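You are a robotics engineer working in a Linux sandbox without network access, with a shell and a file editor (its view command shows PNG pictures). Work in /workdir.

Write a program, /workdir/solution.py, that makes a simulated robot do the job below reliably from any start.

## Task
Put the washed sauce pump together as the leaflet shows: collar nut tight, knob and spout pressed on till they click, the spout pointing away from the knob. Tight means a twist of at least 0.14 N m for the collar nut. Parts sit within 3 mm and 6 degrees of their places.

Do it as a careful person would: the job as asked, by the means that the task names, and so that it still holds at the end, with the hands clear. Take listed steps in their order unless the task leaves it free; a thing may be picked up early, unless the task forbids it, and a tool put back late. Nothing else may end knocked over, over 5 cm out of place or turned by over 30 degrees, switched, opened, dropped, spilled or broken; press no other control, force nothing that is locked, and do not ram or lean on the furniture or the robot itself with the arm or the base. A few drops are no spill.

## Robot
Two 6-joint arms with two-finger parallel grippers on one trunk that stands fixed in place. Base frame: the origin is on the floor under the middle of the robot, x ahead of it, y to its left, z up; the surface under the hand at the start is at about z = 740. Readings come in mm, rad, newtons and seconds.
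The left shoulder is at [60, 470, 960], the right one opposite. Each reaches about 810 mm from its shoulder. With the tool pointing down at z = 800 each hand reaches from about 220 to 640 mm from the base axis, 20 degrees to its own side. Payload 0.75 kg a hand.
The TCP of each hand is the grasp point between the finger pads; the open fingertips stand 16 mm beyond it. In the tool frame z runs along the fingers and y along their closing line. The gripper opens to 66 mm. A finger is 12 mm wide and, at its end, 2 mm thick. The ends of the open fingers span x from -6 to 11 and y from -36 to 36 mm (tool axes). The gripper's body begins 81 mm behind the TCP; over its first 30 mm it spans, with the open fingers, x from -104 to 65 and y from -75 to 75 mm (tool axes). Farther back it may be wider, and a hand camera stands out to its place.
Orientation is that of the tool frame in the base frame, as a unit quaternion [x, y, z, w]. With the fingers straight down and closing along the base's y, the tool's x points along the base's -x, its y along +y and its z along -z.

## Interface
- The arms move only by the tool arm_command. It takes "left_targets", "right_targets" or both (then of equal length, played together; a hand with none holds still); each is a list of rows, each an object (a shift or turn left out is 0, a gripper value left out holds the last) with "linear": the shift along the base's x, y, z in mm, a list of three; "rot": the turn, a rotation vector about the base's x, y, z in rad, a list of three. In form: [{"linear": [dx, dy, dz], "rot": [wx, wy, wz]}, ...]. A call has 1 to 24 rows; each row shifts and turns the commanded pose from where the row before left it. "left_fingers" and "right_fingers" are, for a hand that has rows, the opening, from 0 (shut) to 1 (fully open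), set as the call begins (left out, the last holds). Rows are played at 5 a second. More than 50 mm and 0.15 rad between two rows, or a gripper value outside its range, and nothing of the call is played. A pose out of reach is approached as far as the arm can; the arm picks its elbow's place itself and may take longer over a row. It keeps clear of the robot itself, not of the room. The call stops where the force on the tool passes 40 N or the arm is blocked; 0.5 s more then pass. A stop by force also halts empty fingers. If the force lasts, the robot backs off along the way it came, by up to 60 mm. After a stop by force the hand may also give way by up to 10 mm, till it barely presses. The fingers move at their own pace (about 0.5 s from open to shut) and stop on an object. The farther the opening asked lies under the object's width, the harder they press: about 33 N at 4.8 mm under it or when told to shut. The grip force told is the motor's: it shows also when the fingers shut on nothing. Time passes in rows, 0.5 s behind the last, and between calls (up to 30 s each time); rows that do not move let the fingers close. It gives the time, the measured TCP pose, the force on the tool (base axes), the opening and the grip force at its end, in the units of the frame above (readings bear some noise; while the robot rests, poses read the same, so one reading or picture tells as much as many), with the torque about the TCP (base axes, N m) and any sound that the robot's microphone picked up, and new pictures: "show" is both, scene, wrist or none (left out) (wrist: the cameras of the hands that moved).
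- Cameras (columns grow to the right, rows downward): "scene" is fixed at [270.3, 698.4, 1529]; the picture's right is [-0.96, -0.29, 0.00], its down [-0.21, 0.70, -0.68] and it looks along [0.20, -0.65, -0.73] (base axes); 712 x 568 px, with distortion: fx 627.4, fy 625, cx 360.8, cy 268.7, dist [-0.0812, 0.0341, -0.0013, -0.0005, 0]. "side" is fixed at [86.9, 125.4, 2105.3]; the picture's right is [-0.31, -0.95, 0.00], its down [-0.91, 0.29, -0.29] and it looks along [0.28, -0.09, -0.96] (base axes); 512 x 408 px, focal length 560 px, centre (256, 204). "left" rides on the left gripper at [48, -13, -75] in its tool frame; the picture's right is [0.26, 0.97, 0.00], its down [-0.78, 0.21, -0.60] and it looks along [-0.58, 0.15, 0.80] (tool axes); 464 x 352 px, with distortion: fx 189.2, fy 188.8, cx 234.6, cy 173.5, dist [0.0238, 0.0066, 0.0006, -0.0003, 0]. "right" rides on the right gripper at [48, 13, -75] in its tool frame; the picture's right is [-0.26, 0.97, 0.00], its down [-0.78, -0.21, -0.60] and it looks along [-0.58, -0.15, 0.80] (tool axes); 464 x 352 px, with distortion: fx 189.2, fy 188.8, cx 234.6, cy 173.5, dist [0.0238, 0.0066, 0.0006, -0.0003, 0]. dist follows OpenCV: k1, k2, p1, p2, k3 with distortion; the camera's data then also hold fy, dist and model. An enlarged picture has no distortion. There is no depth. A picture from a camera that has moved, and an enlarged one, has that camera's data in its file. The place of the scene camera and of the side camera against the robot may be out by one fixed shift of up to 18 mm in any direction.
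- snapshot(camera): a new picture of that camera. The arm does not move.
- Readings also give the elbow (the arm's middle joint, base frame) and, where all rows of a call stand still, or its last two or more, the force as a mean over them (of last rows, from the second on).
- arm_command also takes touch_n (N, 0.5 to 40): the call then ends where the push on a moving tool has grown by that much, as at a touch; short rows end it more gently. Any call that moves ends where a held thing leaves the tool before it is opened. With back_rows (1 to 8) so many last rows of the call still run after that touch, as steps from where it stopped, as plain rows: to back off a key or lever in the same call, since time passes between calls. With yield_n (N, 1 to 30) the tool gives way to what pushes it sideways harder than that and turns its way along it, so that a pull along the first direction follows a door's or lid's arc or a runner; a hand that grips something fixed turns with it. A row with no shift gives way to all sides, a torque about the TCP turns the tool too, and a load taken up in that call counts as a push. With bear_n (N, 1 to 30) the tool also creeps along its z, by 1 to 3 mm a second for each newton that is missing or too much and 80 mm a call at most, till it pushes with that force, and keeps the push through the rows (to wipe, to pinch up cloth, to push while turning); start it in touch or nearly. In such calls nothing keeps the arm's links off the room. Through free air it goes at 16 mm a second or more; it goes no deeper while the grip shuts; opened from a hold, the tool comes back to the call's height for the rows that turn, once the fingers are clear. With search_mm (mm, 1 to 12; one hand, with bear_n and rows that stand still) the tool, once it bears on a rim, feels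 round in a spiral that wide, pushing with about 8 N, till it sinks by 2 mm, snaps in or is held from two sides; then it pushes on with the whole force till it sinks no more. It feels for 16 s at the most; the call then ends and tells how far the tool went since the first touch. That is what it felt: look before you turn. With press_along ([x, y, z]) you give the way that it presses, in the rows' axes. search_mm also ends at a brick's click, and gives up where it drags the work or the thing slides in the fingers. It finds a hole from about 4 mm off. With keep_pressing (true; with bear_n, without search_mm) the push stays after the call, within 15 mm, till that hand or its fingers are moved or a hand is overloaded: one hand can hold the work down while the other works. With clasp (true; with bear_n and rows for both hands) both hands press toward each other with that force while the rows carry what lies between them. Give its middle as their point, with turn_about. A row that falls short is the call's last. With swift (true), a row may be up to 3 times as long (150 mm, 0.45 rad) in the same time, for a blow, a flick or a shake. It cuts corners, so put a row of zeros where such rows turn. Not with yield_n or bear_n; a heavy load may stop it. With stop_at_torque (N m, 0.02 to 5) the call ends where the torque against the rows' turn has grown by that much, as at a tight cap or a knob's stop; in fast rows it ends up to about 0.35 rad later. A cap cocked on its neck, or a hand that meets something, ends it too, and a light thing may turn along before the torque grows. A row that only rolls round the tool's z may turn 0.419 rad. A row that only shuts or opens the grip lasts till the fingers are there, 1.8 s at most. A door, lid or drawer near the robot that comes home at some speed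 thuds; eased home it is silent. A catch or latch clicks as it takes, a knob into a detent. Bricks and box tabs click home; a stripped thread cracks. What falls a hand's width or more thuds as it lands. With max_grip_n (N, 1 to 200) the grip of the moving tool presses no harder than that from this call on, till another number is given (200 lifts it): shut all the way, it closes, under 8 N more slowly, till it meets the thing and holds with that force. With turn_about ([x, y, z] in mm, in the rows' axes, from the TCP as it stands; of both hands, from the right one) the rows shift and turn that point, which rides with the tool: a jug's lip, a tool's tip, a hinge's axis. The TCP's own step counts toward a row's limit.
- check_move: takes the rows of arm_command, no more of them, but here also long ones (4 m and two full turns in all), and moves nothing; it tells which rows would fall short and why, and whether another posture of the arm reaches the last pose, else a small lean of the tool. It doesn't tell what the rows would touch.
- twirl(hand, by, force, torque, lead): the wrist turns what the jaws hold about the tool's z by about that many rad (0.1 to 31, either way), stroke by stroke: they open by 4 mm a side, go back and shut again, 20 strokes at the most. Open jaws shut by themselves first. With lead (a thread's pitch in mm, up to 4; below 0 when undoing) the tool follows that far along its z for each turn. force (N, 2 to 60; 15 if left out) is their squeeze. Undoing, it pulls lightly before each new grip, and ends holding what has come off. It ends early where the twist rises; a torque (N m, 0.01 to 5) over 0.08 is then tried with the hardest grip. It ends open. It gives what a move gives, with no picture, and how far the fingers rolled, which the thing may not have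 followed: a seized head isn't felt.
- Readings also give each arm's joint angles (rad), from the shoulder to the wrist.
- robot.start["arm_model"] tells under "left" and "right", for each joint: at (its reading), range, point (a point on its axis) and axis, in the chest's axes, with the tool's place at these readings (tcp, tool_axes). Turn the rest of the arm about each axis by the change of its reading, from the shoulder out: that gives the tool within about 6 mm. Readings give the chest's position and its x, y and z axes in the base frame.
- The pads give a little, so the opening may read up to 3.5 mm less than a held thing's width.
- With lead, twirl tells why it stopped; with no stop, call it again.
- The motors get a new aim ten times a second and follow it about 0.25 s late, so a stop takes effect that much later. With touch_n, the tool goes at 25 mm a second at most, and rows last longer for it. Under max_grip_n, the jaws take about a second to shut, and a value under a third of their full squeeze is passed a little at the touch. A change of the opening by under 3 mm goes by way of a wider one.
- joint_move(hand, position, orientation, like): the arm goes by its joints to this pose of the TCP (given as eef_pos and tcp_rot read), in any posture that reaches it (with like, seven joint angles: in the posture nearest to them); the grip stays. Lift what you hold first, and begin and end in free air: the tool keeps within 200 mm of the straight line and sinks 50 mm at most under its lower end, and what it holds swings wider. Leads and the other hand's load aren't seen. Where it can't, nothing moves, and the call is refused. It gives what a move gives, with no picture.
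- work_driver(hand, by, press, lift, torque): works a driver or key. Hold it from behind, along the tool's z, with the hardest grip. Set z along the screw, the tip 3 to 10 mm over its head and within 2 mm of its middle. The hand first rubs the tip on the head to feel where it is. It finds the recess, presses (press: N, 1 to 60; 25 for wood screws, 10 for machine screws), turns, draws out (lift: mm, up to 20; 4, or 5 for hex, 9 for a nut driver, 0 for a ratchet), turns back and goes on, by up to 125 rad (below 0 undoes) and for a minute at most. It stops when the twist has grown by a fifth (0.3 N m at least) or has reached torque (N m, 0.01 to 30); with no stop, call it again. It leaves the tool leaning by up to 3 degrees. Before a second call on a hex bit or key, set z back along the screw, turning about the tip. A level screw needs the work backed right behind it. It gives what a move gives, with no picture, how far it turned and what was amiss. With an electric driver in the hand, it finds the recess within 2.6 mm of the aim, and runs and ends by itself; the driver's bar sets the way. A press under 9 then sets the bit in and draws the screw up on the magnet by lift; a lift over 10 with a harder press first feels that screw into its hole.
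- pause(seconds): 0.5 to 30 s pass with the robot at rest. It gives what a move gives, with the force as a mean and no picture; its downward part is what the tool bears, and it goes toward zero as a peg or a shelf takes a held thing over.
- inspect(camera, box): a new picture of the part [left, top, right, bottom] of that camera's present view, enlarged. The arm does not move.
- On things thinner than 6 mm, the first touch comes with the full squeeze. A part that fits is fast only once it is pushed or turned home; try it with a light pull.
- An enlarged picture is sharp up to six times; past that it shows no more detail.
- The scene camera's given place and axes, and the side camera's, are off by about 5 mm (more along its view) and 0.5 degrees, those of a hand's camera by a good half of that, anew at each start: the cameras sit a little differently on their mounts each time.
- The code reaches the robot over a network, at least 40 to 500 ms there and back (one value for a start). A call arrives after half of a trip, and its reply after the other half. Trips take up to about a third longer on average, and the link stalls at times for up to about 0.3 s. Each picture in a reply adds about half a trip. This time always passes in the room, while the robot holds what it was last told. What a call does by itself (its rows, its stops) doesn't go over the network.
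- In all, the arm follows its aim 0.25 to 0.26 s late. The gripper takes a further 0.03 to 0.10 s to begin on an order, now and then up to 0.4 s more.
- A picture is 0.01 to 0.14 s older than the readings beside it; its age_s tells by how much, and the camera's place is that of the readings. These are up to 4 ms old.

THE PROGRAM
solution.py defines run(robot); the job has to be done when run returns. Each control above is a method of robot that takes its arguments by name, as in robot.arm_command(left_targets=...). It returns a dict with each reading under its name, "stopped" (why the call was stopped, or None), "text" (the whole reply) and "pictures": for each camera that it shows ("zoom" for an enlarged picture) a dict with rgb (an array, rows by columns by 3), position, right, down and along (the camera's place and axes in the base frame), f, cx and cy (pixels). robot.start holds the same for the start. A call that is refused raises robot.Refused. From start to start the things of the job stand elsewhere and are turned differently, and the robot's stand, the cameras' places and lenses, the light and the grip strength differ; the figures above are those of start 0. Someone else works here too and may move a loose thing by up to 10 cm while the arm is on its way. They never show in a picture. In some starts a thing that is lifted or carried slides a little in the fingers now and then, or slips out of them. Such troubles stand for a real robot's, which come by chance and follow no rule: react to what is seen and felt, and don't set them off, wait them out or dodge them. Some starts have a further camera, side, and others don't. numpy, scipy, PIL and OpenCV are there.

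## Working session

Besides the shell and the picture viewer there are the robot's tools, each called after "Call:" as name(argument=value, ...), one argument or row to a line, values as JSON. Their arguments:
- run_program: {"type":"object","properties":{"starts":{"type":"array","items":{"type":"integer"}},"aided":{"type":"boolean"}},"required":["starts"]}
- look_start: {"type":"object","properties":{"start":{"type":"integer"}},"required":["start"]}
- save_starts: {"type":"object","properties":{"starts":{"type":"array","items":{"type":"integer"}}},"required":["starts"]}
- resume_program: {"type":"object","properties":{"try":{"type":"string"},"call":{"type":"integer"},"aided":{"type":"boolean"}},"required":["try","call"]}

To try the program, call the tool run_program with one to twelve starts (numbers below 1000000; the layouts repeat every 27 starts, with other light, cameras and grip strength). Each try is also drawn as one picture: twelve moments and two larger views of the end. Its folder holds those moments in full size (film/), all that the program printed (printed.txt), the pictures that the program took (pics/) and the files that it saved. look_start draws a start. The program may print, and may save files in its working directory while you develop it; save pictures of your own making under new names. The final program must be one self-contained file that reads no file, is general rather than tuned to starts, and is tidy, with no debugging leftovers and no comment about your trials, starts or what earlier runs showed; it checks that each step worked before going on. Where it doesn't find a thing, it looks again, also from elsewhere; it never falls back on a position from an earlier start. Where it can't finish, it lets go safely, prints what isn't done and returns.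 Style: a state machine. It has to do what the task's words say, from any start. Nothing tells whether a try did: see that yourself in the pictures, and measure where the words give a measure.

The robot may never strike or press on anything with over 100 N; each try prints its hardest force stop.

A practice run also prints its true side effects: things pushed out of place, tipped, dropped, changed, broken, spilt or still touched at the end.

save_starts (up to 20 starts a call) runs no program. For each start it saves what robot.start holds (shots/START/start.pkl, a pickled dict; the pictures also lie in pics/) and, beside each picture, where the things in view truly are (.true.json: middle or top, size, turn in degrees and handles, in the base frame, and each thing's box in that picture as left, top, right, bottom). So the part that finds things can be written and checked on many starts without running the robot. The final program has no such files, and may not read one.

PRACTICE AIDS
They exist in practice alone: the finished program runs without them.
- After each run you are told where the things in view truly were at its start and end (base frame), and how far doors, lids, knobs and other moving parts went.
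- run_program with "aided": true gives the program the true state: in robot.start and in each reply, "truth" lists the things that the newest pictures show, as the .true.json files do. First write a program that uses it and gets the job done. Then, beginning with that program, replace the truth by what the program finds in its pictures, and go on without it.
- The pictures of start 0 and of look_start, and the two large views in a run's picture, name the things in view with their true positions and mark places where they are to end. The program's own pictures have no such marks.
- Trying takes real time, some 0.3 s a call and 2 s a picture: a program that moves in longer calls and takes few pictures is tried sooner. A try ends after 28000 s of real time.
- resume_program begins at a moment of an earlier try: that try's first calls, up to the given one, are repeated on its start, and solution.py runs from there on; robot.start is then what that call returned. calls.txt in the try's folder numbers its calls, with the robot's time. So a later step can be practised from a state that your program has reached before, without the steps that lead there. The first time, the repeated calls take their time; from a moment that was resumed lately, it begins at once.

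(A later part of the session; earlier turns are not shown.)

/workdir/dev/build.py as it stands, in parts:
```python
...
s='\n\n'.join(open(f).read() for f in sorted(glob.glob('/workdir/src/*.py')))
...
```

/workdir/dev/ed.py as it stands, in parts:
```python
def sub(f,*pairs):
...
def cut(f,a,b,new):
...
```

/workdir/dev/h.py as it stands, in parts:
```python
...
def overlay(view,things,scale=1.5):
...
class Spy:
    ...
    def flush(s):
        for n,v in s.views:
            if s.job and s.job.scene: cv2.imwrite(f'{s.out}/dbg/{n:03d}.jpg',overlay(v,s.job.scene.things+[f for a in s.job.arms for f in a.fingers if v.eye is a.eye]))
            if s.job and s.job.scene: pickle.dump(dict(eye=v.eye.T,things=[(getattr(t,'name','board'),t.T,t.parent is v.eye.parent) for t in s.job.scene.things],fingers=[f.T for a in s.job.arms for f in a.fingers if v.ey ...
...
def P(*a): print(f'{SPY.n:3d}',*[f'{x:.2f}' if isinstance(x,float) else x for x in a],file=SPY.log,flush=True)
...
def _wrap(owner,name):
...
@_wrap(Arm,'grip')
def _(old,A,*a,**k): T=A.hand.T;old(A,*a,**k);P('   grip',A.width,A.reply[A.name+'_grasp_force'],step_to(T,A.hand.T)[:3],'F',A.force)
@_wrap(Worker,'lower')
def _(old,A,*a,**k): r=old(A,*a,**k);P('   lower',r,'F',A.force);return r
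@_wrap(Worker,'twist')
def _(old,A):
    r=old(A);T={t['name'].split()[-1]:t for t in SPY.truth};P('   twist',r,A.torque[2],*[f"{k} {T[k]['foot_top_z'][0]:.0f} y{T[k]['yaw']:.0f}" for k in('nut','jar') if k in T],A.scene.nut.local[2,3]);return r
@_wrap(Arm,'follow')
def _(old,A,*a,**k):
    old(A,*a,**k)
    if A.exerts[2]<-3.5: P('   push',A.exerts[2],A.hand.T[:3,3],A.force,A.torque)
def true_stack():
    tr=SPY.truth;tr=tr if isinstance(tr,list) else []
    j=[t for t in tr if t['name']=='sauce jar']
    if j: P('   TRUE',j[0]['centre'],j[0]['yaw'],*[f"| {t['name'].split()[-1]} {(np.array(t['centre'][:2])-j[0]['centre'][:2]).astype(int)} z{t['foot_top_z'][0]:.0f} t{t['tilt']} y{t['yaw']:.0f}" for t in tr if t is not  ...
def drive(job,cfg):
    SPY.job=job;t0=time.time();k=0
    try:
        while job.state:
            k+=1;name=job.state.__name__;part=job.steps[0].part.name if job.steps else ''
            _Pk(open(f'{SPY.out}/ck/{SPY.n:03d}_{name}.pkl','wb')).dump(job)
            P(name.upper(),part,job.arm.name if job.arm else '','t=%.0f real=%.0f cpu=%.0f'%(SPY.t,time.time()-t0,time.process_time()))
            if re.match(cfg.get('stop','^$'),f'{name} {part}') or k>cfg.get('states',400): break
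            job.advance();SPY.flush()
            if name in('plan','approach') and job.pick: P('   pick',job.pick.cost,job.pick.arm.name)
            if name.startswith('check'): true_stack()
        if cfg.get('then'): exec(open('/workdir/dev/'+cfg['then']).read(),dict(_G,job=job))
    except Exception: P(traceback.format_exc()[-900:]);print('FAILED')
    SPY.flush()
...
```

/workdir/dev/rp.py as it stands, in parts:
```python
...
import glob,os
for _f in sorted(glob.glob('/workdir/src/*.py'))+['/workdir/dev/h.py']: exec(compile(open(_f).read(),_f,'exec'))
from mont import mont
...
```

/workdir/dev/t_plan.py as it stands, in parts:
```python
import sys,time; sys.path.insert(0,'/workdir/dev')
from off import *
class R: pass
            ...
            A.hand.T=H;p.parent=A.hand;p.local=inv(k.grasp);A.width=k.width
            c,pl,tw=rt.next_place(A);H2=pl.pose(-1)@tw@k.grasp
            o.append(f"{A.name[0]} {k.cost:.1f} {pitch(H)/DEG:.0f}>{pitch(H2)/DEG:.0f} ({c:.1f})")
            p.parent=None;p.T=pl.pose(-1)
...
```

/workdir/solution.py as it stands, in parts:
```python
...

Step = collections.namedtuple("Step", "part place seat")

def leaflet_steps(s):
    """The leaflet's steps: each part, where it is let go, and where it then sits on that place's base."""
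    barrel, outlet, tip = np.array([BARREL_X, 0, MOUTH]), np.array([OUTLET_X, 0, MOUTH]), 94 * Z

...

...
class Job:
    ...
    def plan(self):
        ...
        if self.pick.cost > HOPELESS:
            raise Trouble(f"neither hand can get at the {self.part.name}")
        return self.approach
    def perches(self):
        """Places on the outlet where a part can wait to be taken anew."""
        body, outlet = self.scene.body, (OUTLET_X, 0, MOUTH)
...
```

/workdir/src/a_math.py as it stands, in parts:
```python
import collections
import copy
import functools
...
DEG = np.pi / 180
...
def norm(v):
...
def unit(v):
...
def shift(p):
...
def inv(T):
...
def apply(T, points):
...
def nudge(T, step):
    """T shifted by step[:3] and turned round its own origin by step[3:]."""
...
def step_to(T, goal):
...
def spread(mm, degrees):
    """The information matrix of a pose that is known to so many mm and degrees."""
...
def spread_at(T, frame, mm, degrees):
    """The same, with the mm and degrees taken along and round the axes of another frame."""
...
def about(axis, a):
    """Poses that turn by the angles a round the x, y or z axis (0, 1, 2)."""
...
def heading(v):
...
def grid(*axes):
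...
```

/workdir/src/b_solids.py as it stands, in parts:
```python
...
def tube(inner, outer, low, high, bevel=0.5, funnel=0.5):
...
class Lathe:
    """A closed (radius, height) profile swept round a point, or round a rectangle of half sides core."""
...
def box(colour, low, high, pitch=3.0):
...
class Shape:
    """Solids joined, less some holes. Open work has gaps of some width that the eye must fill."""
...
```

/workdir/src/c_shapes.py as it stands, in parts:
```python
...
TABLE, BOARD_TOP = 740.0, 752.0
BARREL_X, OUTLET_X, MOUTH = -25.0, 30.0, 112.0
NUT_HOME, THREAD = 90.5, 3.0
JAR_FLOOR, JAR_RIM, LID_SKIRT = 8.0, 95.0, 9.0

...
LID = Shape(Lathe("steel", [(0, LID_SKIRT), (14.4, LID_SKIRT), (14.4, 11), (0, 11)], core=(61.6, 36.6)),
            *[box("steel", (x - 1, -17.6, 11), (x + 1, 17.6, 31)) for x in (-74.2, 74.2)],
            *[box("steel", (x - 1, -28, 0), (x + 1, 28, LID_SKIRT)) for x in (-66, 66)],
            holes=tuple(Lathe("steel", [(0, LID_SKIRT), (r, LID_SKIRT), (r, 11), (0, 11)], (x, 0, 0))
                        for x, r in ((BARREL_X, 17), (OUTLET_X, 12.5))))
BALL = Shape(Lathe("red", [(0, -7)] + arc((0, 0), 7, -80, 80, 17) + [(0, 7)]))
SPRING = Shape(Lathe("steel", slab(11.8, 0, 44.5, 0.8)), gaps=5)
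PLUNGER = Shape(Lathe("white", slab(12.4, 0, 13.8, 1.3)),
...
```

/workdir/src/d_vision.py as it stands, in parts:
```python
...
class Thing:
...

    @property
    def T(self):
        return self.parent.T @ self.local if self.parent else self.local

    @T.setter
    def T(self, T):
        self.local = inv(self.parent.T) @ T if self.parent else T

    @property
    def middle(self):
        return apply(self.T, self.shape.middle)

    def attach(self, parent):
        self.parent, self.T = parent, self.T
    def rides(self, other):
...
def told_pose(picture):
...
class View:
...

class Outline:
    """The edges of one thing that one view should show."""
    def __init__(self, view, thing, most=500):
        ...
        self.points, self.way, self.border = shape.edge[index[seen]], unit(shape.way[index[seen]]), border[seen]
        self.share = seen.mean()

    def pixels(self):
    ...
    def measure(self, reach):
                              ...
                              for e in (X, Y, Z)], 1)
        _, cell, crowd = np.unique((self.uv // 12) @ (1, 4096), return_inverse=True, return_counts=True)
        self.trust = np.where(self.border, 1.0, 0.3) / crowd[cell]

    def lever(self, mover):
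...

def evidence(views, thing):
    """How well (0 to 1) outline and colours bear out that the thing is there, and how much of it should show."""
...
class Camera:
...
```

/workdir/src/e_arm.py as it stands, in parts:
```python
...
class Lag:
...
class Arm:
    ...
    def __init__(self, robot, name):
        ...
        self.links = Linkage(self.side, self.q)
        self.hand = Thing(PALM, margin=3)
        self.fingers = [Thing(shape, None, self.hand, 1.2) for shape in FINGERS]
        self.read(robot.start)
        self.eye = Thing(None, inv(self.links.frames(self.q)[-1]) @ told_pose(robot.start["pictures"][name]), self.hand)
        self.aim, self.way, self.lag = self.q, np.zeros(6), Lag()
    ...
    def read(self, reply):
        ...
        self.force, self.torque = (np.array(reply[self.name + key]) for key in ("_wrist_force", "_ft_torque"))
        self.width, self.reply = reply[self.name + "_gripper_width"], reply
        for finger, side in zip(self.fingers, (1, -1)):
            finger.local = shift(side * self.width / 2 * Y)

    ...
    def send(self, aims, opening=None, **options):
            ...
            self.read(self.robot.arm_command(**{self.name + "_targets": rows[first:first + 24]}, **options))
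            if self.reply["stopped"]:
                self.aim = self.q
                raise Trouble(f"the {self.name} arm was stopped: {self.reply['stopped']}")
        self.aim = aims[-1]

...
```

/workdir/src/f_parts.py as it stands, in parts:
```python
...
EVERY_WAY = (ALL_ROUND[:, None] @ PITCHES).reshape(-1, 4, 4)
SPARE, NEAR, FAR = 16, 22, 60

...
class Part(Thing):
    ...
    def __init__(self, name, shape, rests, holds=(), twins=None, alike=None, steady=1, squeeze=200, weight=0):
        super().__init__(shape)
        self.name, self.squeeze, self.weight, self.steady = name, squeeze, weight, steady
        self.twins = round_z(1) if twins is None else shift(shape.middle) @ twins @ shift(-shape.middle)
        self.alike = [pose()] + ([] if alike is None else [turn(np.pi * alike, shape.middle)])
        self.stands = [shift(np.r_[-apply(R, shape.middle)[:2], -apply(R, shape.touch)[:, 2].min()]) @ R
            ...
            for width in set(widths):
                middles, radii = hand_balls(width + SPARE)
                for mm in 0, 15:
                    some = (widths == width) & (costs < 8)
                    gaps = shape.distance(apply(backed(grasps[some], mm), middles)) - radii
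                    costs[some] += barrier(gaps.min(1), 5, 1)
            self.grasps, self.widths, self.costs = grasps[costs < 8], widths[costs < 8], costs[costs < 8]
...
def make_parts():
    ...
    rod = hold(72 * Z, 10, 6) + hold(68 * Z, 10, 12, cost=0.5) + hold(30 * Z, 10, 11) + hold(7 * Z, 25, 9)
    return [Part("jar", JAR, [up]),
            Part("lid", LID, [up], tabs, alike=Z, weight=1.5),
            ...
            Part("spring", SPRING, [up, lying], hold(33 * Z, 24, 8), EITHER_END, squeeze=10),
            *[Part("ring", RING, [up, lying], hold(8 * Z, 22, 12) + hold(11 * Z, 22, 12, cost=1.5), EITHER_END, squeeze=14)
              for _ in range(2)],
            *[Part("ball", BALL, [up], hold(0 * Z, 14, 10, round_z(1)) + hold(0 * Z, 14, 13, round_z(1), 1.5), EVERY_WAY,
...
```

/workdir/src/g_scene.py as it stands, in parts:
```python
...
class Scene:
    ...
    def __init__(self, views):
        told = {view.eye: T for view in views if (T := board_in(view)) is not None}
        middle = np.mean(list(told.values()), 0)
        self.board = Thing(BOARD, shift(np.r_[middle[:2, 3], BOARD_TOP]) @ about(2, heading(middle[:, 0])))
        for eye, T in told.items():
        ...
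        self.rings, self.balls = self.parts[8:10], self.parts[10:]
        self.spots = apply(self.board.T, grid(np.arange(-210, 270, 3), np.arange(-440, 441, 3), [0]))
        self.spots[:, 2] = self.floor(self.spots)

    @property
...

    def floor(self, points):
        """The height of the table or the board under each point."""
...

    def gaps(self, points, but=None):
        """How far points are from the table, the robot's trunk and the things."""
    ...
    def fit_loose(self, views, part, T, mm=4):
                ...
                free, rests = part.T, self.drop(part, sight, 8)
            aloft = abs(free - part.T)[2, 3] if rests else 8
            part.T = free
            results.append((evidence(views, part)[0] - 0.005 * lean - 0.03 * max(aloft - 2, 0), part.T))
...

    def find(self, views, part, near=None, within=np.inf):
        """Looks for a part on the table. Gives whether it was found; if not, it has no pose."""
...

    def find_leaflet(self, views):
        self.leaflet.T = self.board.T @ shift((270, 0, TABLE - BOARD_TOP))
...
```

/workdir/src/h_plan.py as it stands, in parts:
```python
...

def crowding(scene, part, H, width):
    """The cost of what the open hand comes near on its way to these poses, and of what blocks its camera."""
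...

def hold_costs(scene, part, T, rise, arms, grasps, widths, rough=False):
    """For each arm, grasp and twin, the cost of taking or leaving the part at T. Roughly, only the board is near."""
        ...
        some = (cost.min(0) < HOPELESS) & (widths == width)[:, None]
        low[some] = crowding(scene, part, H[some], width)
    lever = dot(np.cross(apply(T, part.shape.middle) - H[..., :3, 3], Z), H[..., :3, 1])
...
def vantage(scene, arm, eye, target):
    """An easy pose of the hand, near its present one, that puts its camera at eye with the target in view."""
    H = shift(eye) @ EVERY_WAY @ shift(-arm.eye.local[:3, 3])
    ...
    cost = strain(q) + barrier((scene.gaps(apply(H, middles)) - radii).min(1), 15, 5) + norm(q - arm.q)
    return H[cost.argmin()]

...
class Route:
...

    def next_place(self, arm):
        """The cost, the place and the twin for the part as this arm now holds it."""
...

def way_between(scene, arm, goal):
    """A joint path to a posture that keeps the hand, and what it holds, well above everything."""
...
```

View /workdir/v/a.png

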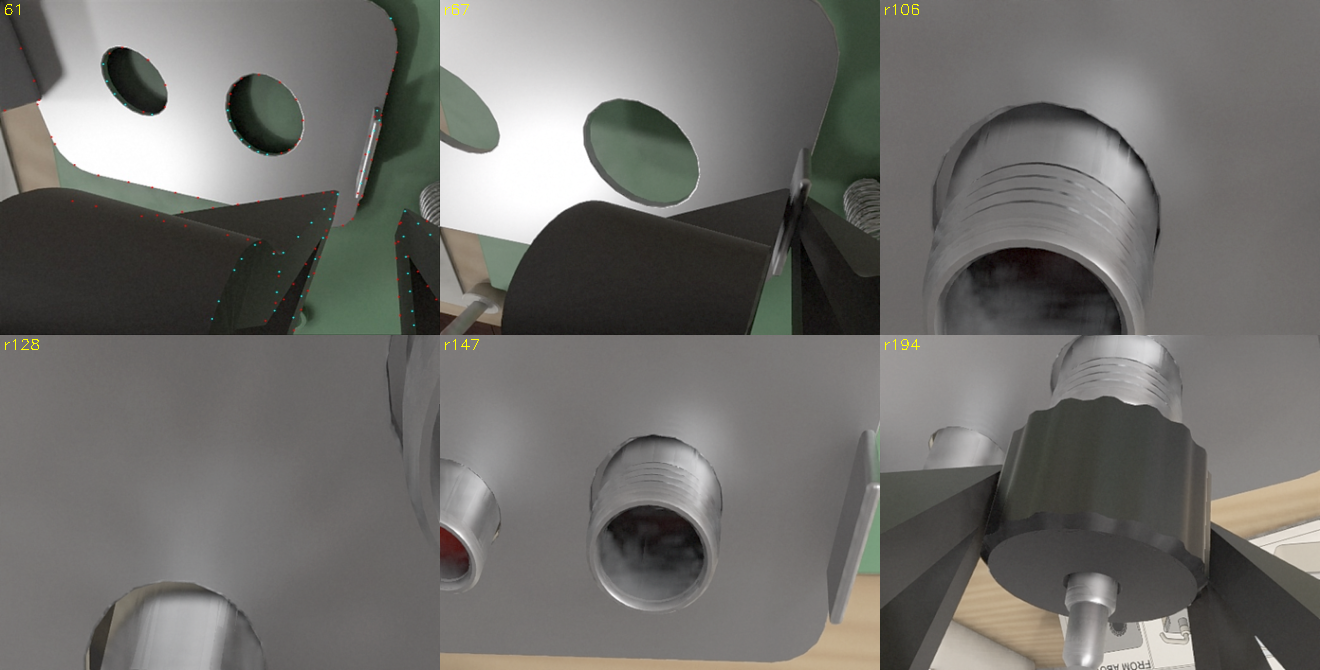

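```bash
cd /workdir && cp -r src v/src_old1 && cat > /tmp/e.py <<'E'
import sys;sys.path.insert(0,'/workdir/dev')
from ed import *
sub('src/c_shapes.py','8.0, 95.0, 9.0','8.0, 95.0, 7.0')
cut('src/c_shapes.py','LID = ','BALL = ','''LID = Shape(Lathe("steel", [(0, LID_SKIRT), (14.4, LID_SKIRT), (14.4, 10), (0, 10)], core=(61.6, 36.6)),
            *[box("steel", (x - 1.2, -17.6, 10), (x + 1.2, 17.6, 31.5)) for x in (-74.2, 74.2)],
            *[box("steel", (x - 1, -28, 0), (x + 1, 28, LID_SKIRT)) for x in (-66, 66)],
            holes=tuple(Lathe("steel", [(0, LID_SKIRT), (r, LID_SKIRT), (r, 10), (0, 10)], (x, 0, 0))
                        for x, r in ((BARREL_X, 17), (OUTLET_X, 12.5))))
''')
sub('src/d_vision.py','''        _, cell, crowd = np.unique((self.uv // 12) @ (1, 4096), return_inverse=True, return_counts=True)
        self.trust = np.where(self.border, 1.0, 0.3) / crowd[cell]
''','''        self.trust = np.where(self.border, 1.0, 0.3) * elbow_room(self.uv)
''','class Outline:','''def elbow_room(uv):
    """Weights for pixels that add up to one in each small square of the picture."""
    _, cell, crowd = np.unique((uv // 12) @ (1, 4096), return_inverse=True, return_counts=True)
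    return 1 / crowd[cell]


class Outline:''','''        self.share = seen.mean()
''','','def evidence(views, thing):','''def explained(views, thing):
    """The length of the thing's edges that the views show, less that of those they don't."""
    return sum((line.support(2) - 0.45) @ elbow_room(line.pixels()[0]) for line in outlines(views, [thing], 900))


def evidence(views, thing):''')
sub('src/e_arm.py','''        self.hand = Thing(PALM, margin=3)
''','''        self.hand, self.clicked = Thing(PALM, margin=3), False
''','''        self.width, self.reply = reply[self.name + "_gripper_width"], reply
''','''        self.width, self.reply = reply[self.name + "_gripper_width"], reply
        self.clicked |= any(sound in str(reply.get("heard")) for sound in ("snap", "click"))
''','''            if self.reply["stopped"]:
                self.aim = self.q
                raise Trouble(f"the {self.name} arm was stopped: {self.reply['stopped']}")
''','''            if why := self.reply["stopped"]:
                self.aim = self.q
                if "is now the measured" not in why:
                    self.jump(self.q + self.lag.lead(self.q, 0))
                raise Trouble(f"the {self.name} arm was {why}")
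''')
sub('src/f_parts.py','SPARE, NEAR, FAR = 16, 22, 60','SPARE, NEAR, FAR = 9, 22, 60')
sub('src/f_parts.py','''        self.name, self.squeeze, self.weight, self.steady = name, squeeze, weight, steady
''','''        self.name, self.squeeze, self.weight, self.steady = name, squeeze, weight, steady
        self.seated, self.not_at = False, []
''','''            *[Part("ring", RING, [up, lying], hold(8 * Z, 22, 12) + hold(11 * Z, 22, 12, cost=1.5), EITHER_END, squeeze=14)
              for _ in range(2)],''','''            *[Part("ring", RING, [up, lying], rims, EITHER_END, squeeze=14) for _ in range(2)],''',
'''    return [Part("jar"''','''    rims = hold(8 * Z, 22, 12) + hold(11 * Z, 22, 12, cost=1.5)
    rims += [grasp for roll in about(0, np.array([-16, 16]) * DEG) for grasp in hold(8 * Z, 23, 13, roll @ PITCHES, 4)]
    return [Part("jar"''','barrier(gaps.min(1), 5, 1)','barrier(gaps.min(1), 3.5, 0.5)')

# ---- scene
sub('src/g_scene.py','''        middle = np.mean(list(told.values()), 0)
''','''        if not told:
            raise Trouble("the draining board is not in sight")
        middle = np.mean(list(told.values()), 0)
''','''        self.spots = apply(self.board.T, grid(np.arange(-210, 270, 3), np.arange(-440, 441, 3), [0]))
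        self.spots[:, 2] = self.floor(self.spots)
''','')
cut('src/g_scene.py','    def floor(self','    def gaps(','''    @property
    def pump(self):
        return [thing for thing in self.things if thing.rides(self.jar)]

    def spots(self):
        """Points all over the table, the board and the jar where a part may lie."""
        spots = apply(self.board.T, grid(np.arange(-225, 280, 3), np.arange(-450, 451, 3), [TABLE - BOARD_TOP]))
        for thing, height in (self.board, 0), (self.jar, JAR_RIM + 3 if self.lid.seated else JAR_FLOOR):
            if thing.local is not None:
                spots[(abs(apply(inv(thing.T), spots)) < thing.shape.high)[:, :2].all(1), 2] = thing.T[2, 3] + height
        return spots

''')
sub('src/g_scene.py','''            aloft = abs(free - part.T)[2, 3] if rests else 8
''','''            aloft = abs(free - part.T)[2, 3] if rests else 0 if part.parent else 8
''')
cut('src/g_scene.py','    def find(self','    def find_leaflet','''    def fit_closely(self, view, part):
        """Fits a part in a close view, which also tells the ways round that look alike from afar."""
        results = [(self.fit_loose([view], part, part.T, 6), explained([view], part) + 2, part.T)]
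        for flip in part.alike[1:]:
            results.append((self.fit_loose([view], part, results[0][2] @ flip, 5), explained([view], part), part.T))
        score, _, part.T = max(results, key=lambda r: r[1] + 20 * r[0])
        return score

    def screen(self, views):
        for view in views:
            view.screens = [t for t in view.screens if not isinstance(t, Part) and t is not self.board] + self.things

    def find(self, views, part, near=None, least=0.42):
        """Looks for a part, anywhere or near a point. Gives whether it was found; if not, it has no pose."""
        part.parent, part.local, results = None, None, [(least, None)]
        spots = self.spots()
        spots = spots if near is None else spots[norm((spots - near)[:, :2]) < 130]
        self.screen(views)
        for rank, poses in enumerate(itertools.zip_longest(*[self.guesses(view, part, spots) for view in views])):
            for T in (T for T in poses if T is not None):
                score = self.fit_loose(views, part, T)
                results.append((score - 0.15 * sum(norm(part.middle - point) < 15 for point in part.not_at), part.T))
            if max(score for score, _ in results) > 0.85 - 0.1 * rank:
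                break
        part.local = max(results, key=lambda r: r[0])[1]
        self.screen(views)
        return part.local is not None

    def find_pump(self, views):
        """Looks for the jar, with all that is in it, round where it was. Gives whether it was found."""
        jar, was = self.jar, self.jar.T
        poses = [was] + hunt(views, self.pump, jar, scatter(16000, (125, 125, 0), (0, 0, 45)), 7, 8)
        if best_fit(views, self.pump, jar, poses, spread((20, 20, 2), (1, 1, 15)), (14, 9, 6, 4, 3)) < 0.45:
            jar.T = was
        return jar.T is not was

    def review(self, views):
        """Makes sure that the loose parts are where they were, and looks for those that aren't."""
        self.screen(views)
        if self.jar.local is not None:
            self.find_pump(views)
        for part in self.parts[1:]:
            if part.local is not None and not part.parent:
                was, (score, shown) = part.T, evidence(views, part)
                part.T = None if shown > 0.5 and score < 0.4 and self.fit_loose(views, part, was, 6) < 0.35 else was
                self.screen(views)
        for part in self.parts:
            if part.local is None:
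                self.find(views, part)

''')

# ---- planner
sub('src/h_plan.py','''def crowding(scene, part, H, width):''','''def crowding(scene, part, H, opening):''','''    middles, radii = hand_balls(width + SPARE)
    points = np.conc''','''    middles, radii = hand_balls(opening)
    points = np.conc''','crowding(scene, part, H[some], width)','crowding(scene, part, H[some], width + SPARE)',
'def hold_costs(','''def best_opening(scene, part, H, width):
    """How far to open the fingers round a part: wide, unless there is little room."""
    return width + min((SPARE, 12, 16), key=lambda spare: crowding(scene, part, H[None], width + spare)[0] - spare / 4)


def hold_costs(''')
cut('src/h_plan.py','    def next_place(','def way_between','''    def next_place(self, arm, aside=False):
        """The place and the twin for the part as this arm now holds it: on its way, or else aside on the board."""
        grasp, width = inv(self.part.local)[None], np.array([arm.width])
        costs = {place: rest + self.place_costs(place, [arm], grasp, width)[0, 0] + aside * HOPELESS
                 for place, rest in self.rest.items()}
        if min(cost.min() for cost in costs.values()) > 25:
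            costs.update({place: 15 + self.place_costs(place, [arm], grasp, width)[0, 0]
                          for place in free_places(self.scene, self.arms, self.part)})
        place = min(costs, key=lambda place: costs[place].min())
        if costs[place].min() > 10 * HOPELESS:
            raise Trouble(f"the {self.part.name} can't be put anywhere as it is held")
        return place, self.part.twins[costs[place].argmin()]


''')
E
python3 /tmp/e.py
cat > src/i_hand.py <<'E'
# ---------------------------------------------------------------- what an arm does by sight

AROUND = np.r_[np.eye(3), -np.eye(3)]


class Worker(Arm):
    """An arm that looks through the camera on its hand."""

    def __init__(self, robot, name, eye):
        super().__init__(robot, name)
        self.camera, self.scene, self.held, self.held_width = Camera(robot, name, self.eye), None, None, 0
        homes = [np.array([a, -0.9, 2.25, 0, 1.5, 0]) for a in (0.5, 0, -0.6, -1.2)]
        self.home, self.parked, self.knows_fingers = min(homes, key=lambda q: self.hides(q, eye)), False, False

    def hides(self, q, eye):
        """The share of the table that the arm hides from an eye."""
        shoulder, elbow, wrist, tool = (self.links.frames(q)[i][:3, 3] - eye for i in (1, 2, 3, 6))
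        line = np.vstack([np.linspace(a, b, 7) for a, b in ((shoulder, elbow), (elbow, wrist), (wrist, tool))])
        ways = unit(grid(np.linspace(280, 710, 10), np.linspace(-420, 400, 16), [BOARD_TOP]) - eye)
        return (norm(np.cross(ways[:, None], line)) < [48] * 16 + [75, 85, 70, 45, 30]).any(1).mean()

    def park(self):
        if not self.parked:
            if self.scene:
                self.follow(way_between(self.scene, self, self.home))
            self.jump(self.home)
        self.parked = True

    def travel(self, H, opening=None):
        """Takes the hand to a pose and sees where it is; first to a place above, while that is in much doubt."""
        self.parked, q = False, self.links.joints(H)
        if np.trace(self.links.pose_doubt(q)[:3, :3]) > 12 ** 2:
            self.follow(way_between(self.scene, self, q + (0, -0.3, 0.2, 0, 0.1, 0)), opening=opening)
            self.orient()
        self.follow(way_between(self.scene, self, self.links.joints(H)), opening=opening)
        return self.orient()

    @property
    def screens(self):
        return self.fingers + self.scene.things

    def look_at(self, *things, points=(), border=12):
        points = np.vstack([apply(t.T, t.shape.touch) for t in things] + list(points))
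        return self.camera.close_up((points[:, None] + border * AROUND).reshape(-1, 3), self.screens)

    def find_fingers(self, view):
        """Learns how the camera sits on the hand."""
        poses = hunt([view], self.fingers, self.eye, scatter(1500, 7, 0), 2)
        self.knows_fingers = best_fit([view], self.fingers, self.eye, poses, spread(3, 0.3), (5, 4, 3, 3)) > 0.5

    def orient(self):
        """Takes a wide picture and learns from it where the hand is."""
        view, board = self.camera.whole(self.screens), self.scene.board
        if not self.knows_fingers and not self.held:
            self.find_fingers(view)
        marks = [thing for thing in self.scene.things if thing is not self.held]
        doubt, expected = self.links.pose_doubt(self.q), self.hand.T
        mm, degrees = np.sqrt(np.diag(doubt)).reshape(2, 3) / [[1], [DEG]]
        tries, cell = (8000, 6) if norm(degrees) > 3 else (1200, 3)
        steps = scatter(tries, np.minimum(2 * mm, 8), 2.7 * degrees)
        poses = [expected] + hunt([view], marks, self.hand, steps, cell, cell - 1)
        if best_fit([view], marks, self.hand, poses, inv(doubt), (2 * cell, cell + 1, 4, 3)) < 0.3:
            self.hand.T = expected
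            return view
        loose = {thing: thing.T for thing in marks if thing is not board and not thing.parent}
        free = {self.hand: inv(doubt), **{thing: spread((2.5, 2.5, 1), (1, 1, 1.5)) for thing in loose}}
        left = fit([view], marks, free, (5, 4, 3, 3), 250)[:6, :6]
        self.links.learn(self.q, self.hand.T, left)
        for thing, T in loose.items():
            thing.T = T
        return view

    @property
    def holds(self):
        return self.held is not None and self.width > 0.3 * self.held_width

    def see_held(self, view, much=1.0):
        """Fits the held part, which may have slid and turned between the fingers."""
        part, frame, results = self.held, self.hand.T @ shift(8 * Z), []
        for much, tries in (much, 500), (4, 6000):
            share = track([view], [part], part, frame, (2 * much, min(0.6 * much, 1), 2 * much),
                          np.array([1.5, 5, 1.5]) * much, tries)
            results.append((share - 0.03 * much, part.T))
            if share > 0.6:
                break
        share, part.T = max(results, key=lambda r: r[0])
        if share < 0.25 or not self.holds:
            raise Trouble(f"the {part.name} is not in the fingers as it should be")

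    def see_pump(self, view, much=1.0):
        """Fits the jar with all that is in it. Gives whether it is there."""
        jar, pump = self.scene.jar, self.scene.pump
        was, top = jar.T, jar.T @ shift(JAR_RIM * Z)
        if track([view], pump, jar, top, np.array([2.5, 2.5, 1]) * much, np.array([0.4, 0.4, 1.5]) * much) < 0.4:
            jar.T = was
            return False
        free = {jar: spread_at(jar.T, top, 1, 0.4)}
        for part in sorted(pump[1:], key=lambda part: sum(part.rides(other) for other in pump)):
            lean = 2 if part.shape is PLUNGER else 0.1
            free[part] = spread((1, 1, 0.1 if part.seated else 1), (lean, lean, 1))
        fit([view], pump, free, (5, 4, 3, 3), 300)
        return True

    def grab(self, part, pick):
        """Goes in from nearby, shuts the fingers on the part and lifts it."""
        grasp = pick.twin @ pick.grasp
        self.settle(backed(part.T @ grasp, NEAR), 2.5, 3.5)
        frame = shift(apply(part.T @ grasp, 8 * Z))
        if track([self.look_at(part)], [part], part, frame, 1.5, 1) < 0.35:
            raise Trouble(f"the {part.name} is no longer in front of the hand")
        self.settle(part.T @ grasp, 1.8, 1.8, pace=6)
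        self.grip(0, part.squeeze)
        if not max(pick.width - 6, 0.5) < self.width < pick.width + 4:
            raise Trouble(f"the fingers shut to {self.width:.0f} mm on the {part.name}")
        T = inv(self.hand.T) @ part.T @ pick.twin
        off = step_to(np.eye(4), T @ pick.grasp) * (1, 0, 1, 0, 1, 0 if part.shape is LID else 1)
        part.parent, part.local = self.hand, nudge(np.eye(4), off) @ inv(pick.grasp)
        self.held, self.held_width, self.exerts = part, self.width, np.r_[part.weight * Z, 0, 0, 0]
        self.glide(shift(45 * Z) @ self.hand.T)
        self.see_held(self.look_at(part))

    def line_up(self, place, stage, twin):
        """Brings the held part over its place by sight."""
        part, (thing, point, _) = self.held, place.stages[stage]
        for attempt in range(7):
            self.settle(place.pose(stage) @ twin @ inv(part.local), 0.8, 3)
            view = self.look_at(part, points=apply(thing.T, point + 20 * AROUND))
            self.see_held(view, 0.4)
            if not self.see_pump(view, 0.4):
                raise Trouble("the pump is not where it was")
            miss = step_to(part.T @ inv(twin), place.pose(stage))
            if norm(miss[:2]) < 0.9 + 0.15 * attempt and norm(miss[3:]) < (2 + 0.4 * attempt) * DEG:
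                return
            if norm(miss[3:]) > 12 * DEG:
                break
        raise Trouble(f"the {part.name} can't be lined up")

    def lower(self, place, twin):
        """Takes the held part down to where it is let go, and makes sure that it goes."""
        goal = place.pose(-1) @ twin @ inv(self.held.local)
        self.exerts, self.clicked = np.zeros(6), False
        depth = (self.hand.T - goal)[2, 3]
        for left in [depth - 15, 0][bool(depth < 22):]:
            self.glide(shift(left * Z) @ goal, pace=4, free=False)
            if (self.hand.T - goal)[2, 3] > left + 6.5 + 3 * (place.pressed and not left):
                raise Trouble(f"the {self.held.name} doesn't go down")

    def press(self):
        """Presses the held part down ever harder till it clicks, and eases off."""
        H = self.hand.T

        def push(force):
            self.exerts[2] = -force
            self.glide(shift((self.hand.T - H)[2, 3] * Z) @ H, free=False)

        with contextlib.suppress(Trouble):
            while not self.clicked and self.exerts[2] > -45 and norm(self.force) < 36:
                push(3 - self.exerts[2])
        push(-self.exerts[2] / 3)
        push(0)
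        if not self.clicked:
            raise Trouble(f"the {self.held.name} doesn't click")

    def swing(self, axis, grasp, first, last, **options):
        """Takes the hand round the z axis of a pose, from one angle to another."""
        angles = np.linspace(first, last, int(abs(last - first) / 0.13) + 2)[1:]
        self.glide(*(axis @ about(2, angles) @ grasp), pace=45, **options)

    def let_go(self, base=None):
        part, self.held, self.exerts = self.held, None, np.zeros(6)
        self.grip(best_opening(self.scene, part, self.hand.T, self.width + 1.5))
        if part:
            part.attach(base)

    def back_off(self):
        self.glide(backed(self.hand.T, NEAR), backed(self.hand.T, FAR), pace=15)

    def look_into(self, mouth):
        """A close view from above of the mouth of a tube."""
        if norm((self.eye.T[:3, 3] - mouth)[:2]) > 15:
            self.see_pump(self.travel(vantage(self.scene, self, mouth + 130 * Z, mouth)[1], 40))
        view = self.look_at(points=[mouth], border=45)
        self.see_pump(view, 0.6)
        return view
E
cat > src/j_job.py <<'E'
# ---------------------------------------------------------------- the job, as a state machine

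Step = collections.namedtuple("Step", "part place seat")
MOST_TROUBLES, MOST_STATES = 9, 120


def leaflet_steps(s):
    """The leaflet's steps: each part, where it is let go, and where it then sits on that place's base."""
    barrel, outlet, tip = np.array([BARREL_X, 0, MOUTH]), np.array([OUTLET_X, 0, MOUTH]), 94 * Z

    def step(part, base, at, heights, seat, first=()):
        stages = [*first, *[(base, at, height) for height in heights]]
        return Step(part, Place(base, stages, pressed=part in (s.knob, s.spout)), shift(at + seat * Z))

    return [step(s.body, s.jar, JAR_FLOOR * Z, (22, -1), 0, [(s.jar, JAR_RIM * Z, 8)]),
            step(s.lid, s.body, (JAR_RIM - JAR_FLOOR - LID_SKIRT) * Z, (31, -2), 0),
            step(s.balls[0], s.body, barrel, (13, 11), -88),
            step(s.balls[1], s.body, outlet, (13, 11), -34),
            step(s.spring, s.body, barrel, (6, -18), -86),
            step(s.plunger, s.body, barrel, (6, -33), -41),
            step(s.nut, s.body, barrel, (6, -14), -12, [(s.plunger, tip, 4), (s.plunger, tip, -17)]),
            *[step(ring, s.plunger, tip, (6, -24), seat) for ring, seat in zip(s.rings, (-47, -35))],
            step(s.knob, s.plunger, tip, (6, -12), -12),
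            step(s.spout, s.body, outlet, (6, -18), -18)]


class Job:
    """Each state does its work and gives the next state. Whatever goes wrong leads to recover."""

    def __init__(self, robot):
        pictures = robot.start["pictures"]
        self.cameras = [Camera(robot, name, Thing(None, told_pose(pictures[name])))
                        for name in ("scene", "side") if name in pictures]
        self.arms = [Worker(robot, name, self.cameras[0].eye.T[:3, 3]) for name in ("left", "right")]
        self.scene = self.steps = self.route = self.pick = self.arm = self.place = self.twin = self.stroke = None
        self.troubles, self.states, self.fumbles, self.turned, self.twists = [], 0, 0, 0, []
        self.state = self.survey

    @property
    def part(self):
        return self.steps[0].part

    @property
    def spent(self):
        return len(self.troubles) >= MOST_TROUBLES or self.states >= MOST_STATES

    def advance(self):
        self.states += 1
        try:
            self.state = self.state()
        except Exception as trouble:
            self.troubles.append(trouble)
            self.state = self.recover if len(self.troubles) < MOST_TROUBLES + 3 else self.finish

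    def use(self, arm):
        """Parks all arms but this one."""
        for other in self.arms:
            if other is not arm:
                other.park()
        self.arm = arm

    def survey(self):
        """Looks the table over with the fixed cameras."""
        self.use(None)
        views = [camera.mosaic(grid((250, 760), (-480, 480), (TABLE, TABLE + 60)), 0.8, []) for camera in self.cameras]
        if not self.scene:
            self.scene = self.arms[0].scene = self.arms[1].scene = Scene(views)
            self.scene.find_leaflet(views)
            self.steps = leaflet_steps(self.scene)
        self.scene.review(views)
        wanted = [self.scene.jar, self.part] if self.troubles else self.scene.parts
        return self.search if any(part.local is None for part in wanted) else self.plan

    def search(self):
        """Looks with the hands' cameras for what the fixed cameras don't show, first behind the jar."""
        scene = self.scene
        for x, y in (150, 50), (-110, 40), (110, 260), (-130, 280):
            for arm in self.arms:
                target = apply(scene.board.T, np.array([x, -arm.side * y, 0]))
                eye = target + 220 * Z + 110 * unit((arm.links.shoulder - target) * (0.5, 1, 0))
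                cost, H = vantage(scene, arm, eye, target)
                if cost < HOPELESS and any(part.local is None for part in scene.parts):
                    self.use(arm)
                    view = arm.travel(H, 66)
                    for part in [part for part in scene.parts if part.local is None]:
                        scene.find([view], part, least=0.5)
        for part in scene.jar, self.part:
            if part.local is None:
                raise Trouble(f"the {part.name} is nowhere to be seen")
        return self.plan

    def plan(self):
        """Chooses the hand and the grasp for the next part."""
        scene = self.scene
        if self.spent:
            return self.finish
        if self.part.local is None:
            return self.survey
        if not scene.body.rides(scene.jar) and scene.jar.T[1, 0] > 0:
            scene.jar.T = scene.jar.T @ about(2, np.pi)
        self.route = Route(scene, self.arms, self.part, self.steps[0].place, self.perches())
        self.pick = self.route.first()
        if self.pick.cost > HOPELESS:
            raise Trouble(f"neither hand can get at the {self.part.name}")
        return self.approach

    def perches(self):
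        """Places on the outlet where a part can wait to be taken anew."""
        body, outlet, top = self.scene.body, np.array([OUTLET_X, 0, MOUTH]), self.part.shape.high[2]
        if self.part.shape is SPOUT:
            stages = [(body, outlet, 6), (body, outlet, -12)]
            return [Place(body, stages, yaw) for yaw in about(2, np.r_[-120:0:30, 30:121:30] * DEG)]
        if self.part.shape in (KNOB, NUT):
            return [Place(body, [(body, outlet, top + 7), (body, outlet, top)], about(0, np.pi))]
        return []

    def approach(self):
        """Takes the hand near the part and has a close look at it."""
        scene, part, pick = self.scene, self.part, self.pick
        self.use(pick.arm)
        H, was = part.T @ pick.twin @ pick.grasp, part.middle
        view = self.arm.travel(backed(H, FAR), pick.width + 16)
        if scene.fit_closely(self.arm.look_at(part, border=18), part) < 0.4:
            part.not_at.append(was)
            if not scene.find([view], part, was, 0.55):
                raise Trouble(f"the {part.name} is not where it was")
            return self.plan
        self.pick = pick = self.route.first(self.arm)
        change = step_to(self.arm.hand.T, backed(part.T @ pick.twin @ pick.grasp, FAR))
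        if pick.cost > HOPELESS or self.spent:
            return self.plan
        return self.take if pick.arm is self.arm and norm(change[:3]) < 30 and norm(change[3:]) < 0.4 else self.approach

    def take(self):
        part, pick = self.part, self.pick
        opening = best_opening(self.scene, part, part.T @ pick.twin @ pick.grasp, pick.width)
        if abs(opening - self.arm.width) > 2:
            self.arm.grip(opening)
        self.place, self.fumbles = None, 0
        self.arm.grab(part, pick)
        part.not_at.clear()
        return self.carry

    def carry(self):
        """Takes the part over the place where it is to go next."""
        arm, scene = self.arm, self.scene
        self.place, self.twin = self.route.next_place(arm, aside=self.fumbles > 1 or self.spent)
        view = arm.travel(shift(25 * Z) @ self.place.pose(0) @ self.twin @ inv(self.part.local))
        arm.see_held(view, 0.6)
        if self.place.base is not scene.board and not arm.see_pump(view) and not scene.find_pump([view]):
            raise Trouble("the pump is not where it was")
        miss = step_to(self.part.T, self.place.pose(0) @ self.twin)
        return self.carry if (norm(miss[:2]) > 20 or norm(miss[3:]) > 0.2) and not self.spent else self.put

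    def put(self):
        """Lines the part up, lowers it, presses it home where it has to click, and lets go."""
        arm, place, on_board = self.arm, self.place, self.place.base is self.scene.board
        for stage in range(len(place.stages) - 1):
            if on_board:
                arm.settle(place.pose(stage) @ self.twin @ inv(self.part.local), 3, 3)
            else:
                arm.line_up(place, stage, self.twin)
        arm.lower(place, self.twin)
        if place.pressed:
            arm.press()
        arm.let_go(None if on_board else place.base)
        self.part.T = place.pose(-1)
        arm.back_off()
        return self.check if place is self.steps[0].place else self.plan

    def check(self):
        """Sees whether the part sits in its place."""
        arm, (part, place, seat) = self.arm, self.steps[0]
        part.local = seat
        if part.shape in (BALL, SPRING):
            sits = self.scene.lies_inside(arm.look_into(place.point(0)), part, place.point(0))
        else:
            view = arm.look_at(part, border=30)
            arm.see_pump(view, 0.6)
            sits = self.scene.sits(view, part, seat)
        if not sits:
            raise Trouble(f"the {part.name} doesn't sit in its place")
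        return self.screw if part.shape is NUT else self.next_step

    def screw(self):
        """Takes the hand that can best turn the nut to it."""
        scene, nut = self.scene, self.part
        arm, *self.stroke = best_stroke(scene, self.arms, nut, scene.body.T @ shift((BARREL_X, 0, NUT_HOME)))
        self.use(arm)
        view = arm.travel(backed(self.nut_axis() @ self.stroke[0], FAR), 62)
        if not arm.see_pump(view):
            raise Trouble("the pump is not where it was")
        arm.glide(backed(self.nut_axis() @ self.stroke[0], NEAR))
        return self.turn_nut

    def nut_axis(self):
        return pose(self.scene.body.T[:3, :3], self.scene.nut.T[:3, 3])

    def turn_nut(self):
        """One stroke: grips the nut, turns it as far as the hand goes or till it is tight, and opens."""
        arm, nut, (grasp, stroke) = self.arm, self.part, self.stroke
        if not arm.see_pump(arm.look_at(nut, border=30), 0.8):
            raise Trouble("the pump is not where it was")
        axis, turned, tight = self.nut_axis(), 0, False
        arm.settle(axis @ grasp, 1.5, 3)
        arm.grip(0, 20)
        if abs(arm.width - 44) > 4:
            raise Trouble(f"the fingers shut to {arm.width:.0f} mm on the collar nut")
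        arm.exerts[2] = -3
        while turned < stroke - 1e-3 and not tight:
            left = min(2.7 * 2 * np.pi - self.turned, (nut.local[2, 3] - NUT_HOME - 1.5) / THREAD * 2 * np.pi)
            step = min(np.clip(left, 8 * DEG, 60 * DEG), stroke - turned)
            arm.swing(axis, grasp, -turned, -turned - step, free=False)
            turned, self.turned = turned + step, self.turned + step
            nut.local = shift(-step / (2 * np.pi) * THREAD * Z) @ nut.local
            self.twists.append(arm.torque[2])
            tight = left < 60 * DEG and self.is_tight(axis)
        arm.exerts[2] = 0
        arm.glide(arm.hand.T, free=False)
        arm.grip(62)
        if not tight and self.turned < 6 * 2 * np.pi:
            arm.swing(axis, grasp, -turned, 0)
            return self.turn_nut
        arm.back_off()
        return self.check_nut

    def is_tight(self, axis):
        """Whether the twist has risen well past what is asked, or far enough to take the jar along."""
        rise = np.array(self.twists[-2:]) - np.quantile(self.twists, 0.4)
        if rise[-1] > 0.1:
            self.arm.see_pump(self.arm.orient(), 2)
        dragged = -step_to(axis, self.nut_axis())[5] / DEG
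        return rise.min() > 0.24 or (rise[-1] > 0.17 and dragged > 4) or dragged > 10

    def check_nut(self):
        arm, nut = self.arm, self.part
        arm.see_pump(arm.orient(), 2)
        home = shift((BARREL_X, 0, NUT_HOME))
        if self.turned >= 6 * 2 * np.pi or not self.scene.sits(arm.look_at(nut, border=30), nut, home):
            self.stroke, self.turned, self.twists = None, 0, []
            raise Trouble("the collar nut doesn't go home")
        return self.next_step

    def next_step(self):
        self.steps.pop(0).part.seated = True
        self.troubles, self.states, self.stroke = [], 0, None
        return self.plan if self.steps else self.finish

    def recover(self):
        """Gets the hand clear, with the part if it still has it, and goes on from what is then seen."""
        arm = self.arm
        if arm and not arm.parked:
            self.fumbles, arm.exerts = self.fumbles + 1, np.zeros(6)
            if arm.holds and self.fumbles < 4:
                below = (self.place.pose(0) @ self.twin - self.part.T)[2, 3] if self.place else -15
                arm.glide(shift(np.clip(below + 15, 0, 110) * Z) @ arm.hand.T, free=False)
                return self.carry
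            if arm.held:
                arm.let_go()
                self.part.local = None
            elif arm.reply[arm.name + "_grasp_force"] > 3:
                arm.let_go()
            arm.back_off()
        return self.finish if self.spent else self.survey

    def finish(self):
        """Takes the hands clear and tells how far the job got."""
        for arm in self.arms:
            with contextlib.suppress(Exception):
                if arm.held:
                    arm.let_go()
                arm.park()
        if self.steps == []:
            print("The pump is put together.")
        else:
            left = ", ".join(step.part.name for step in self.steps) if self.steps else "all parts"
            print(f"Not fitted: {left}.", *(f"Last trouble: {trouble}." for trouble in self.troubles[-1:]))


def run(robot):
    job = Job(robot)
    while job.state:
        job.advance()
E
cat > /tmp/e.py <<'E'
import sys;sys.path.insert(0,'/workdir/dev')
from ed import *
sub('src/j_job.py','''        if self.part.local is None:
            return self.survey
''','''        if self.part.local is None:
            return self.survey
        if self.stroke:
            return self.screw
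''')
sub('src/h_plan.py','''    """An easy pose of the hand, near its present one, that puts its camera at eye with the target in view."""''',
'''    """The cost and the easiest pose of the hand, near its present one, with its camera at eye and the target in view."""''',
'    return H[cost.argmin()]','    return cost.min(), H[cost.argmin()]')
sub('src/g_scene.py','    def find_leaflet','''    def sits(self, view, part, seat):
        """Whether a part is down on its seat. If not, it has the pose where it was seen, or none."""
        part.local, results = seat, []
        home = part.T
        for height, mm, degrees, tries in (0, (1, 1, 2), 2, 500), (15, (4, 4, 9), 6, 5000):
            part.T = shift(height * Z) @ home
            share = track([view], [part], part, shift(part.middle), mm, degrees, tries)
            results.append((share - 0.008 * height, part.local))
            if share > 0.7:
                break
        share, part.local = max(results, key=lambda r: r[0])
        if share < 0.35:
            part.parent = part.local = None
            return False
        rise = apply(part.local - seat, part.shape.touch)[:, 2]
        if abs(rise.mean()) > 3 or abs(rise).max() > 5:
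            return False
        part.local = shift(np.r_[part.local[:2, 3], seat[2, 3]]) @ about(2, heading(part.local[:, 0]))
        return True

    def lies_inside(self, view, part, mouth):
        """Whether a view down a tube shows a ball in it, or shows that the spring has left its mouth free."""
        if part.shape is BALL:
            inside = view.colour_at("red", part.middle + grid(*[np.arange(-4, 5)] * 2, [5])).mean() > 0.3
        else:
            inside = support([view], [self.body]) > 0.4
        if not inside:
            part.parent = part.local = None
        return inside

    def find_leaflet''')
sub('src/a_math.py','import copy','import contextlib\nimport copy')
cut('dev/h.py',"@_wrap(Worker,'lower')","def true_stack",'''@_wrap(Worker,'lower')
def _(old,A,place,twin):
    try: old(A,place,twin)
    finally: P('   lower',(A.held.T-place.pose(-1)@twin)[2,3],'F',A.force)
@_wrap(Job,'is_tight')
def _(old,J,axis):
    r=old(J,axis);T={t['name'].split()[-1]:t for t in SPY.truth}
    if J.twists[-1]-np.median(J.twists)>.07: P('   twist',J.turned/2/np.pi,J.twists[-1],np.median(J.twists),step_to(axis,J.nut_axis())[5]/DEG,J.scene.nut.local[2,3])
    return r
@_wrap(Arm,'follow')
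def _(old,A,*a,**k):
    old(A,*a,**k)
    if A.exerts[2]<-3.5: P('   push',A.exerts[2],A.hand.T[:3,3],A.force)
@_wrap(Scene,'lies_inside')
def _(old,S,v,p,m): P('   inside',float(v.colour_at("red", p.middle + grid(*[np.arange(-4, 5)] * 2, [5])).mean()),support([v],[S.body]));return old(S,v,p,m)
@_wrap(None,'explained')
def _(old,*a): r=old(*a);P('   explained',float(r));return r
@_wrap(Route,'next_place')
def _(old,R,*a,**k):
    r=old(R,*a,**k)
    if r[0] is not R.goal: P('   RELAY',r[0].point(-1).round())
    return r
def true_part(job):
    n=job.part.name.split()[-1]
    P('   true',*[f"{np.array(t['centre']).astype(int)} t{t['tilt']} y{t['yaw']:.0f}" for t in SPY.truth if t['name'].endswith(n)],'mine',job.part.middle.round() if job.part.local is not None else None)
''')
sub('dev/h.py',"            job.advance();SPY.flush()\n","""            nt=len(job.troubles);job.advance()
            if len(job.troubles)>nt:
                e=job.troubles[-1];P('TROUBLE',str(e) if isinstance(e,Trouble) else 'BUG '+''.join(traceback.format_exception(e))[-900:]);job.troubles[-1]=str(e)
                if job.steps: true_part(job)
                if not isinstance(e,Trouble) and not cfg.get('bugs'): print('BUG');break
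                if nt+1>=cfg.get('troubles',99): print('TROUBLES',part);break
            SPY.flush()
""","P('   pick',job.pick.cost,job.pick.arm.name)","P('   pick',job.pick.cost,job.pick.arm.name,job.pick.width)","            if name.startswith('check'): true_stack()","            if name.startswith('check'): true_stack()\n            if name=='plan' and job.steps: true_part(job)",
"cv2.imwrite(f'{s.out}/dbg/{n:03d}.jpg',overlay(","s.job.scene.screen([v]);cv2.imwrite(f'{s.out}/dbg/{n:03d}.jpg',overlay(")
sub('dev/t_plan.py','c,pl,tw=rt.next_place(A)','c=0;pl,tw=rt.next_place(A)',' ({c:.1f})','')
E
python3 /tmp/e.py; echo '{"troubles":4}' > dev/cfg.json; python3 dev/build.py h; (OMP_NUM_THREADS=1 python3 dev/t_plan.py 0 4 5 9 > v/1.txt 2>&1 & OMP_NUM_THREADS=1 python3 dev/t_plan.py 10 12 14 15 > v/2.txt 2>&1; wait; cat v/1.txt v/2.txt)
```

```text
2158 lines
start 0 [532.17  56.85]
  knob   1.1s l 10.9 30>30 | r 4.7 -82>97
  spout  3.9s l 232.1 -18>90 | r 7.3 45>45 | r 2.4 60>60
start 4 [531.47  59.88]
  ring   1.1s l 148.7 52>52
  spout  1.6s r 8.2 54>30 | r 2.5 60>60
start 5 [524.48  -8.6 ]
  lid    0.4s l 5.4 15>15 | r 1.8 38>38
  spout  2.6s r 8.3 21>-82 | r 1.7 53>52
start 9 [576.24  -7.41]
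  lid    0.5s l 4.5 -0>0 | r 0.9 30>30
  spout  2.7s r 7.6 16>38 | r 2.3 60>60
start 10 [527.75  62.36]
  p body 2.9s r 6.0 29>45 | l 1.3 23>22
  ar nut 0.6s l 8.5 56>67
  spout  3.6s r 12.4 17>17 | r 8.3 -43>61 | r 2.3 60>61
start 12 [617.63  49.05]
  p body 2.1s r 6.0 30>30 | l 2.3 -60>-60
  lunger 1.3s r 50.7 0>2 | r 5.2 14>-82
  spout  4.9s r 27.4 -30>122 | l 18.0 75>-33 | l 2.6 28>-75
start 14 [528.55  54.57]
  p body 3.6s l 5.0 1>0 | l 1.5 23>22
  spout  2.5s r 9.1 -6>12 | r 2.3 59>60
start 15 [ 529.59 -141.73]
  p body 4.2s r 10.9 46>44 | r 6.2 -16>75 | r 0.6 15>15
  lid    0.1s r 5.0 60>60
  knob   1.1s l 5.5 7>7 | r 1.4 30>30
  spout  2.2s r 6.5 -43>61 | r 1.2 30>30
```

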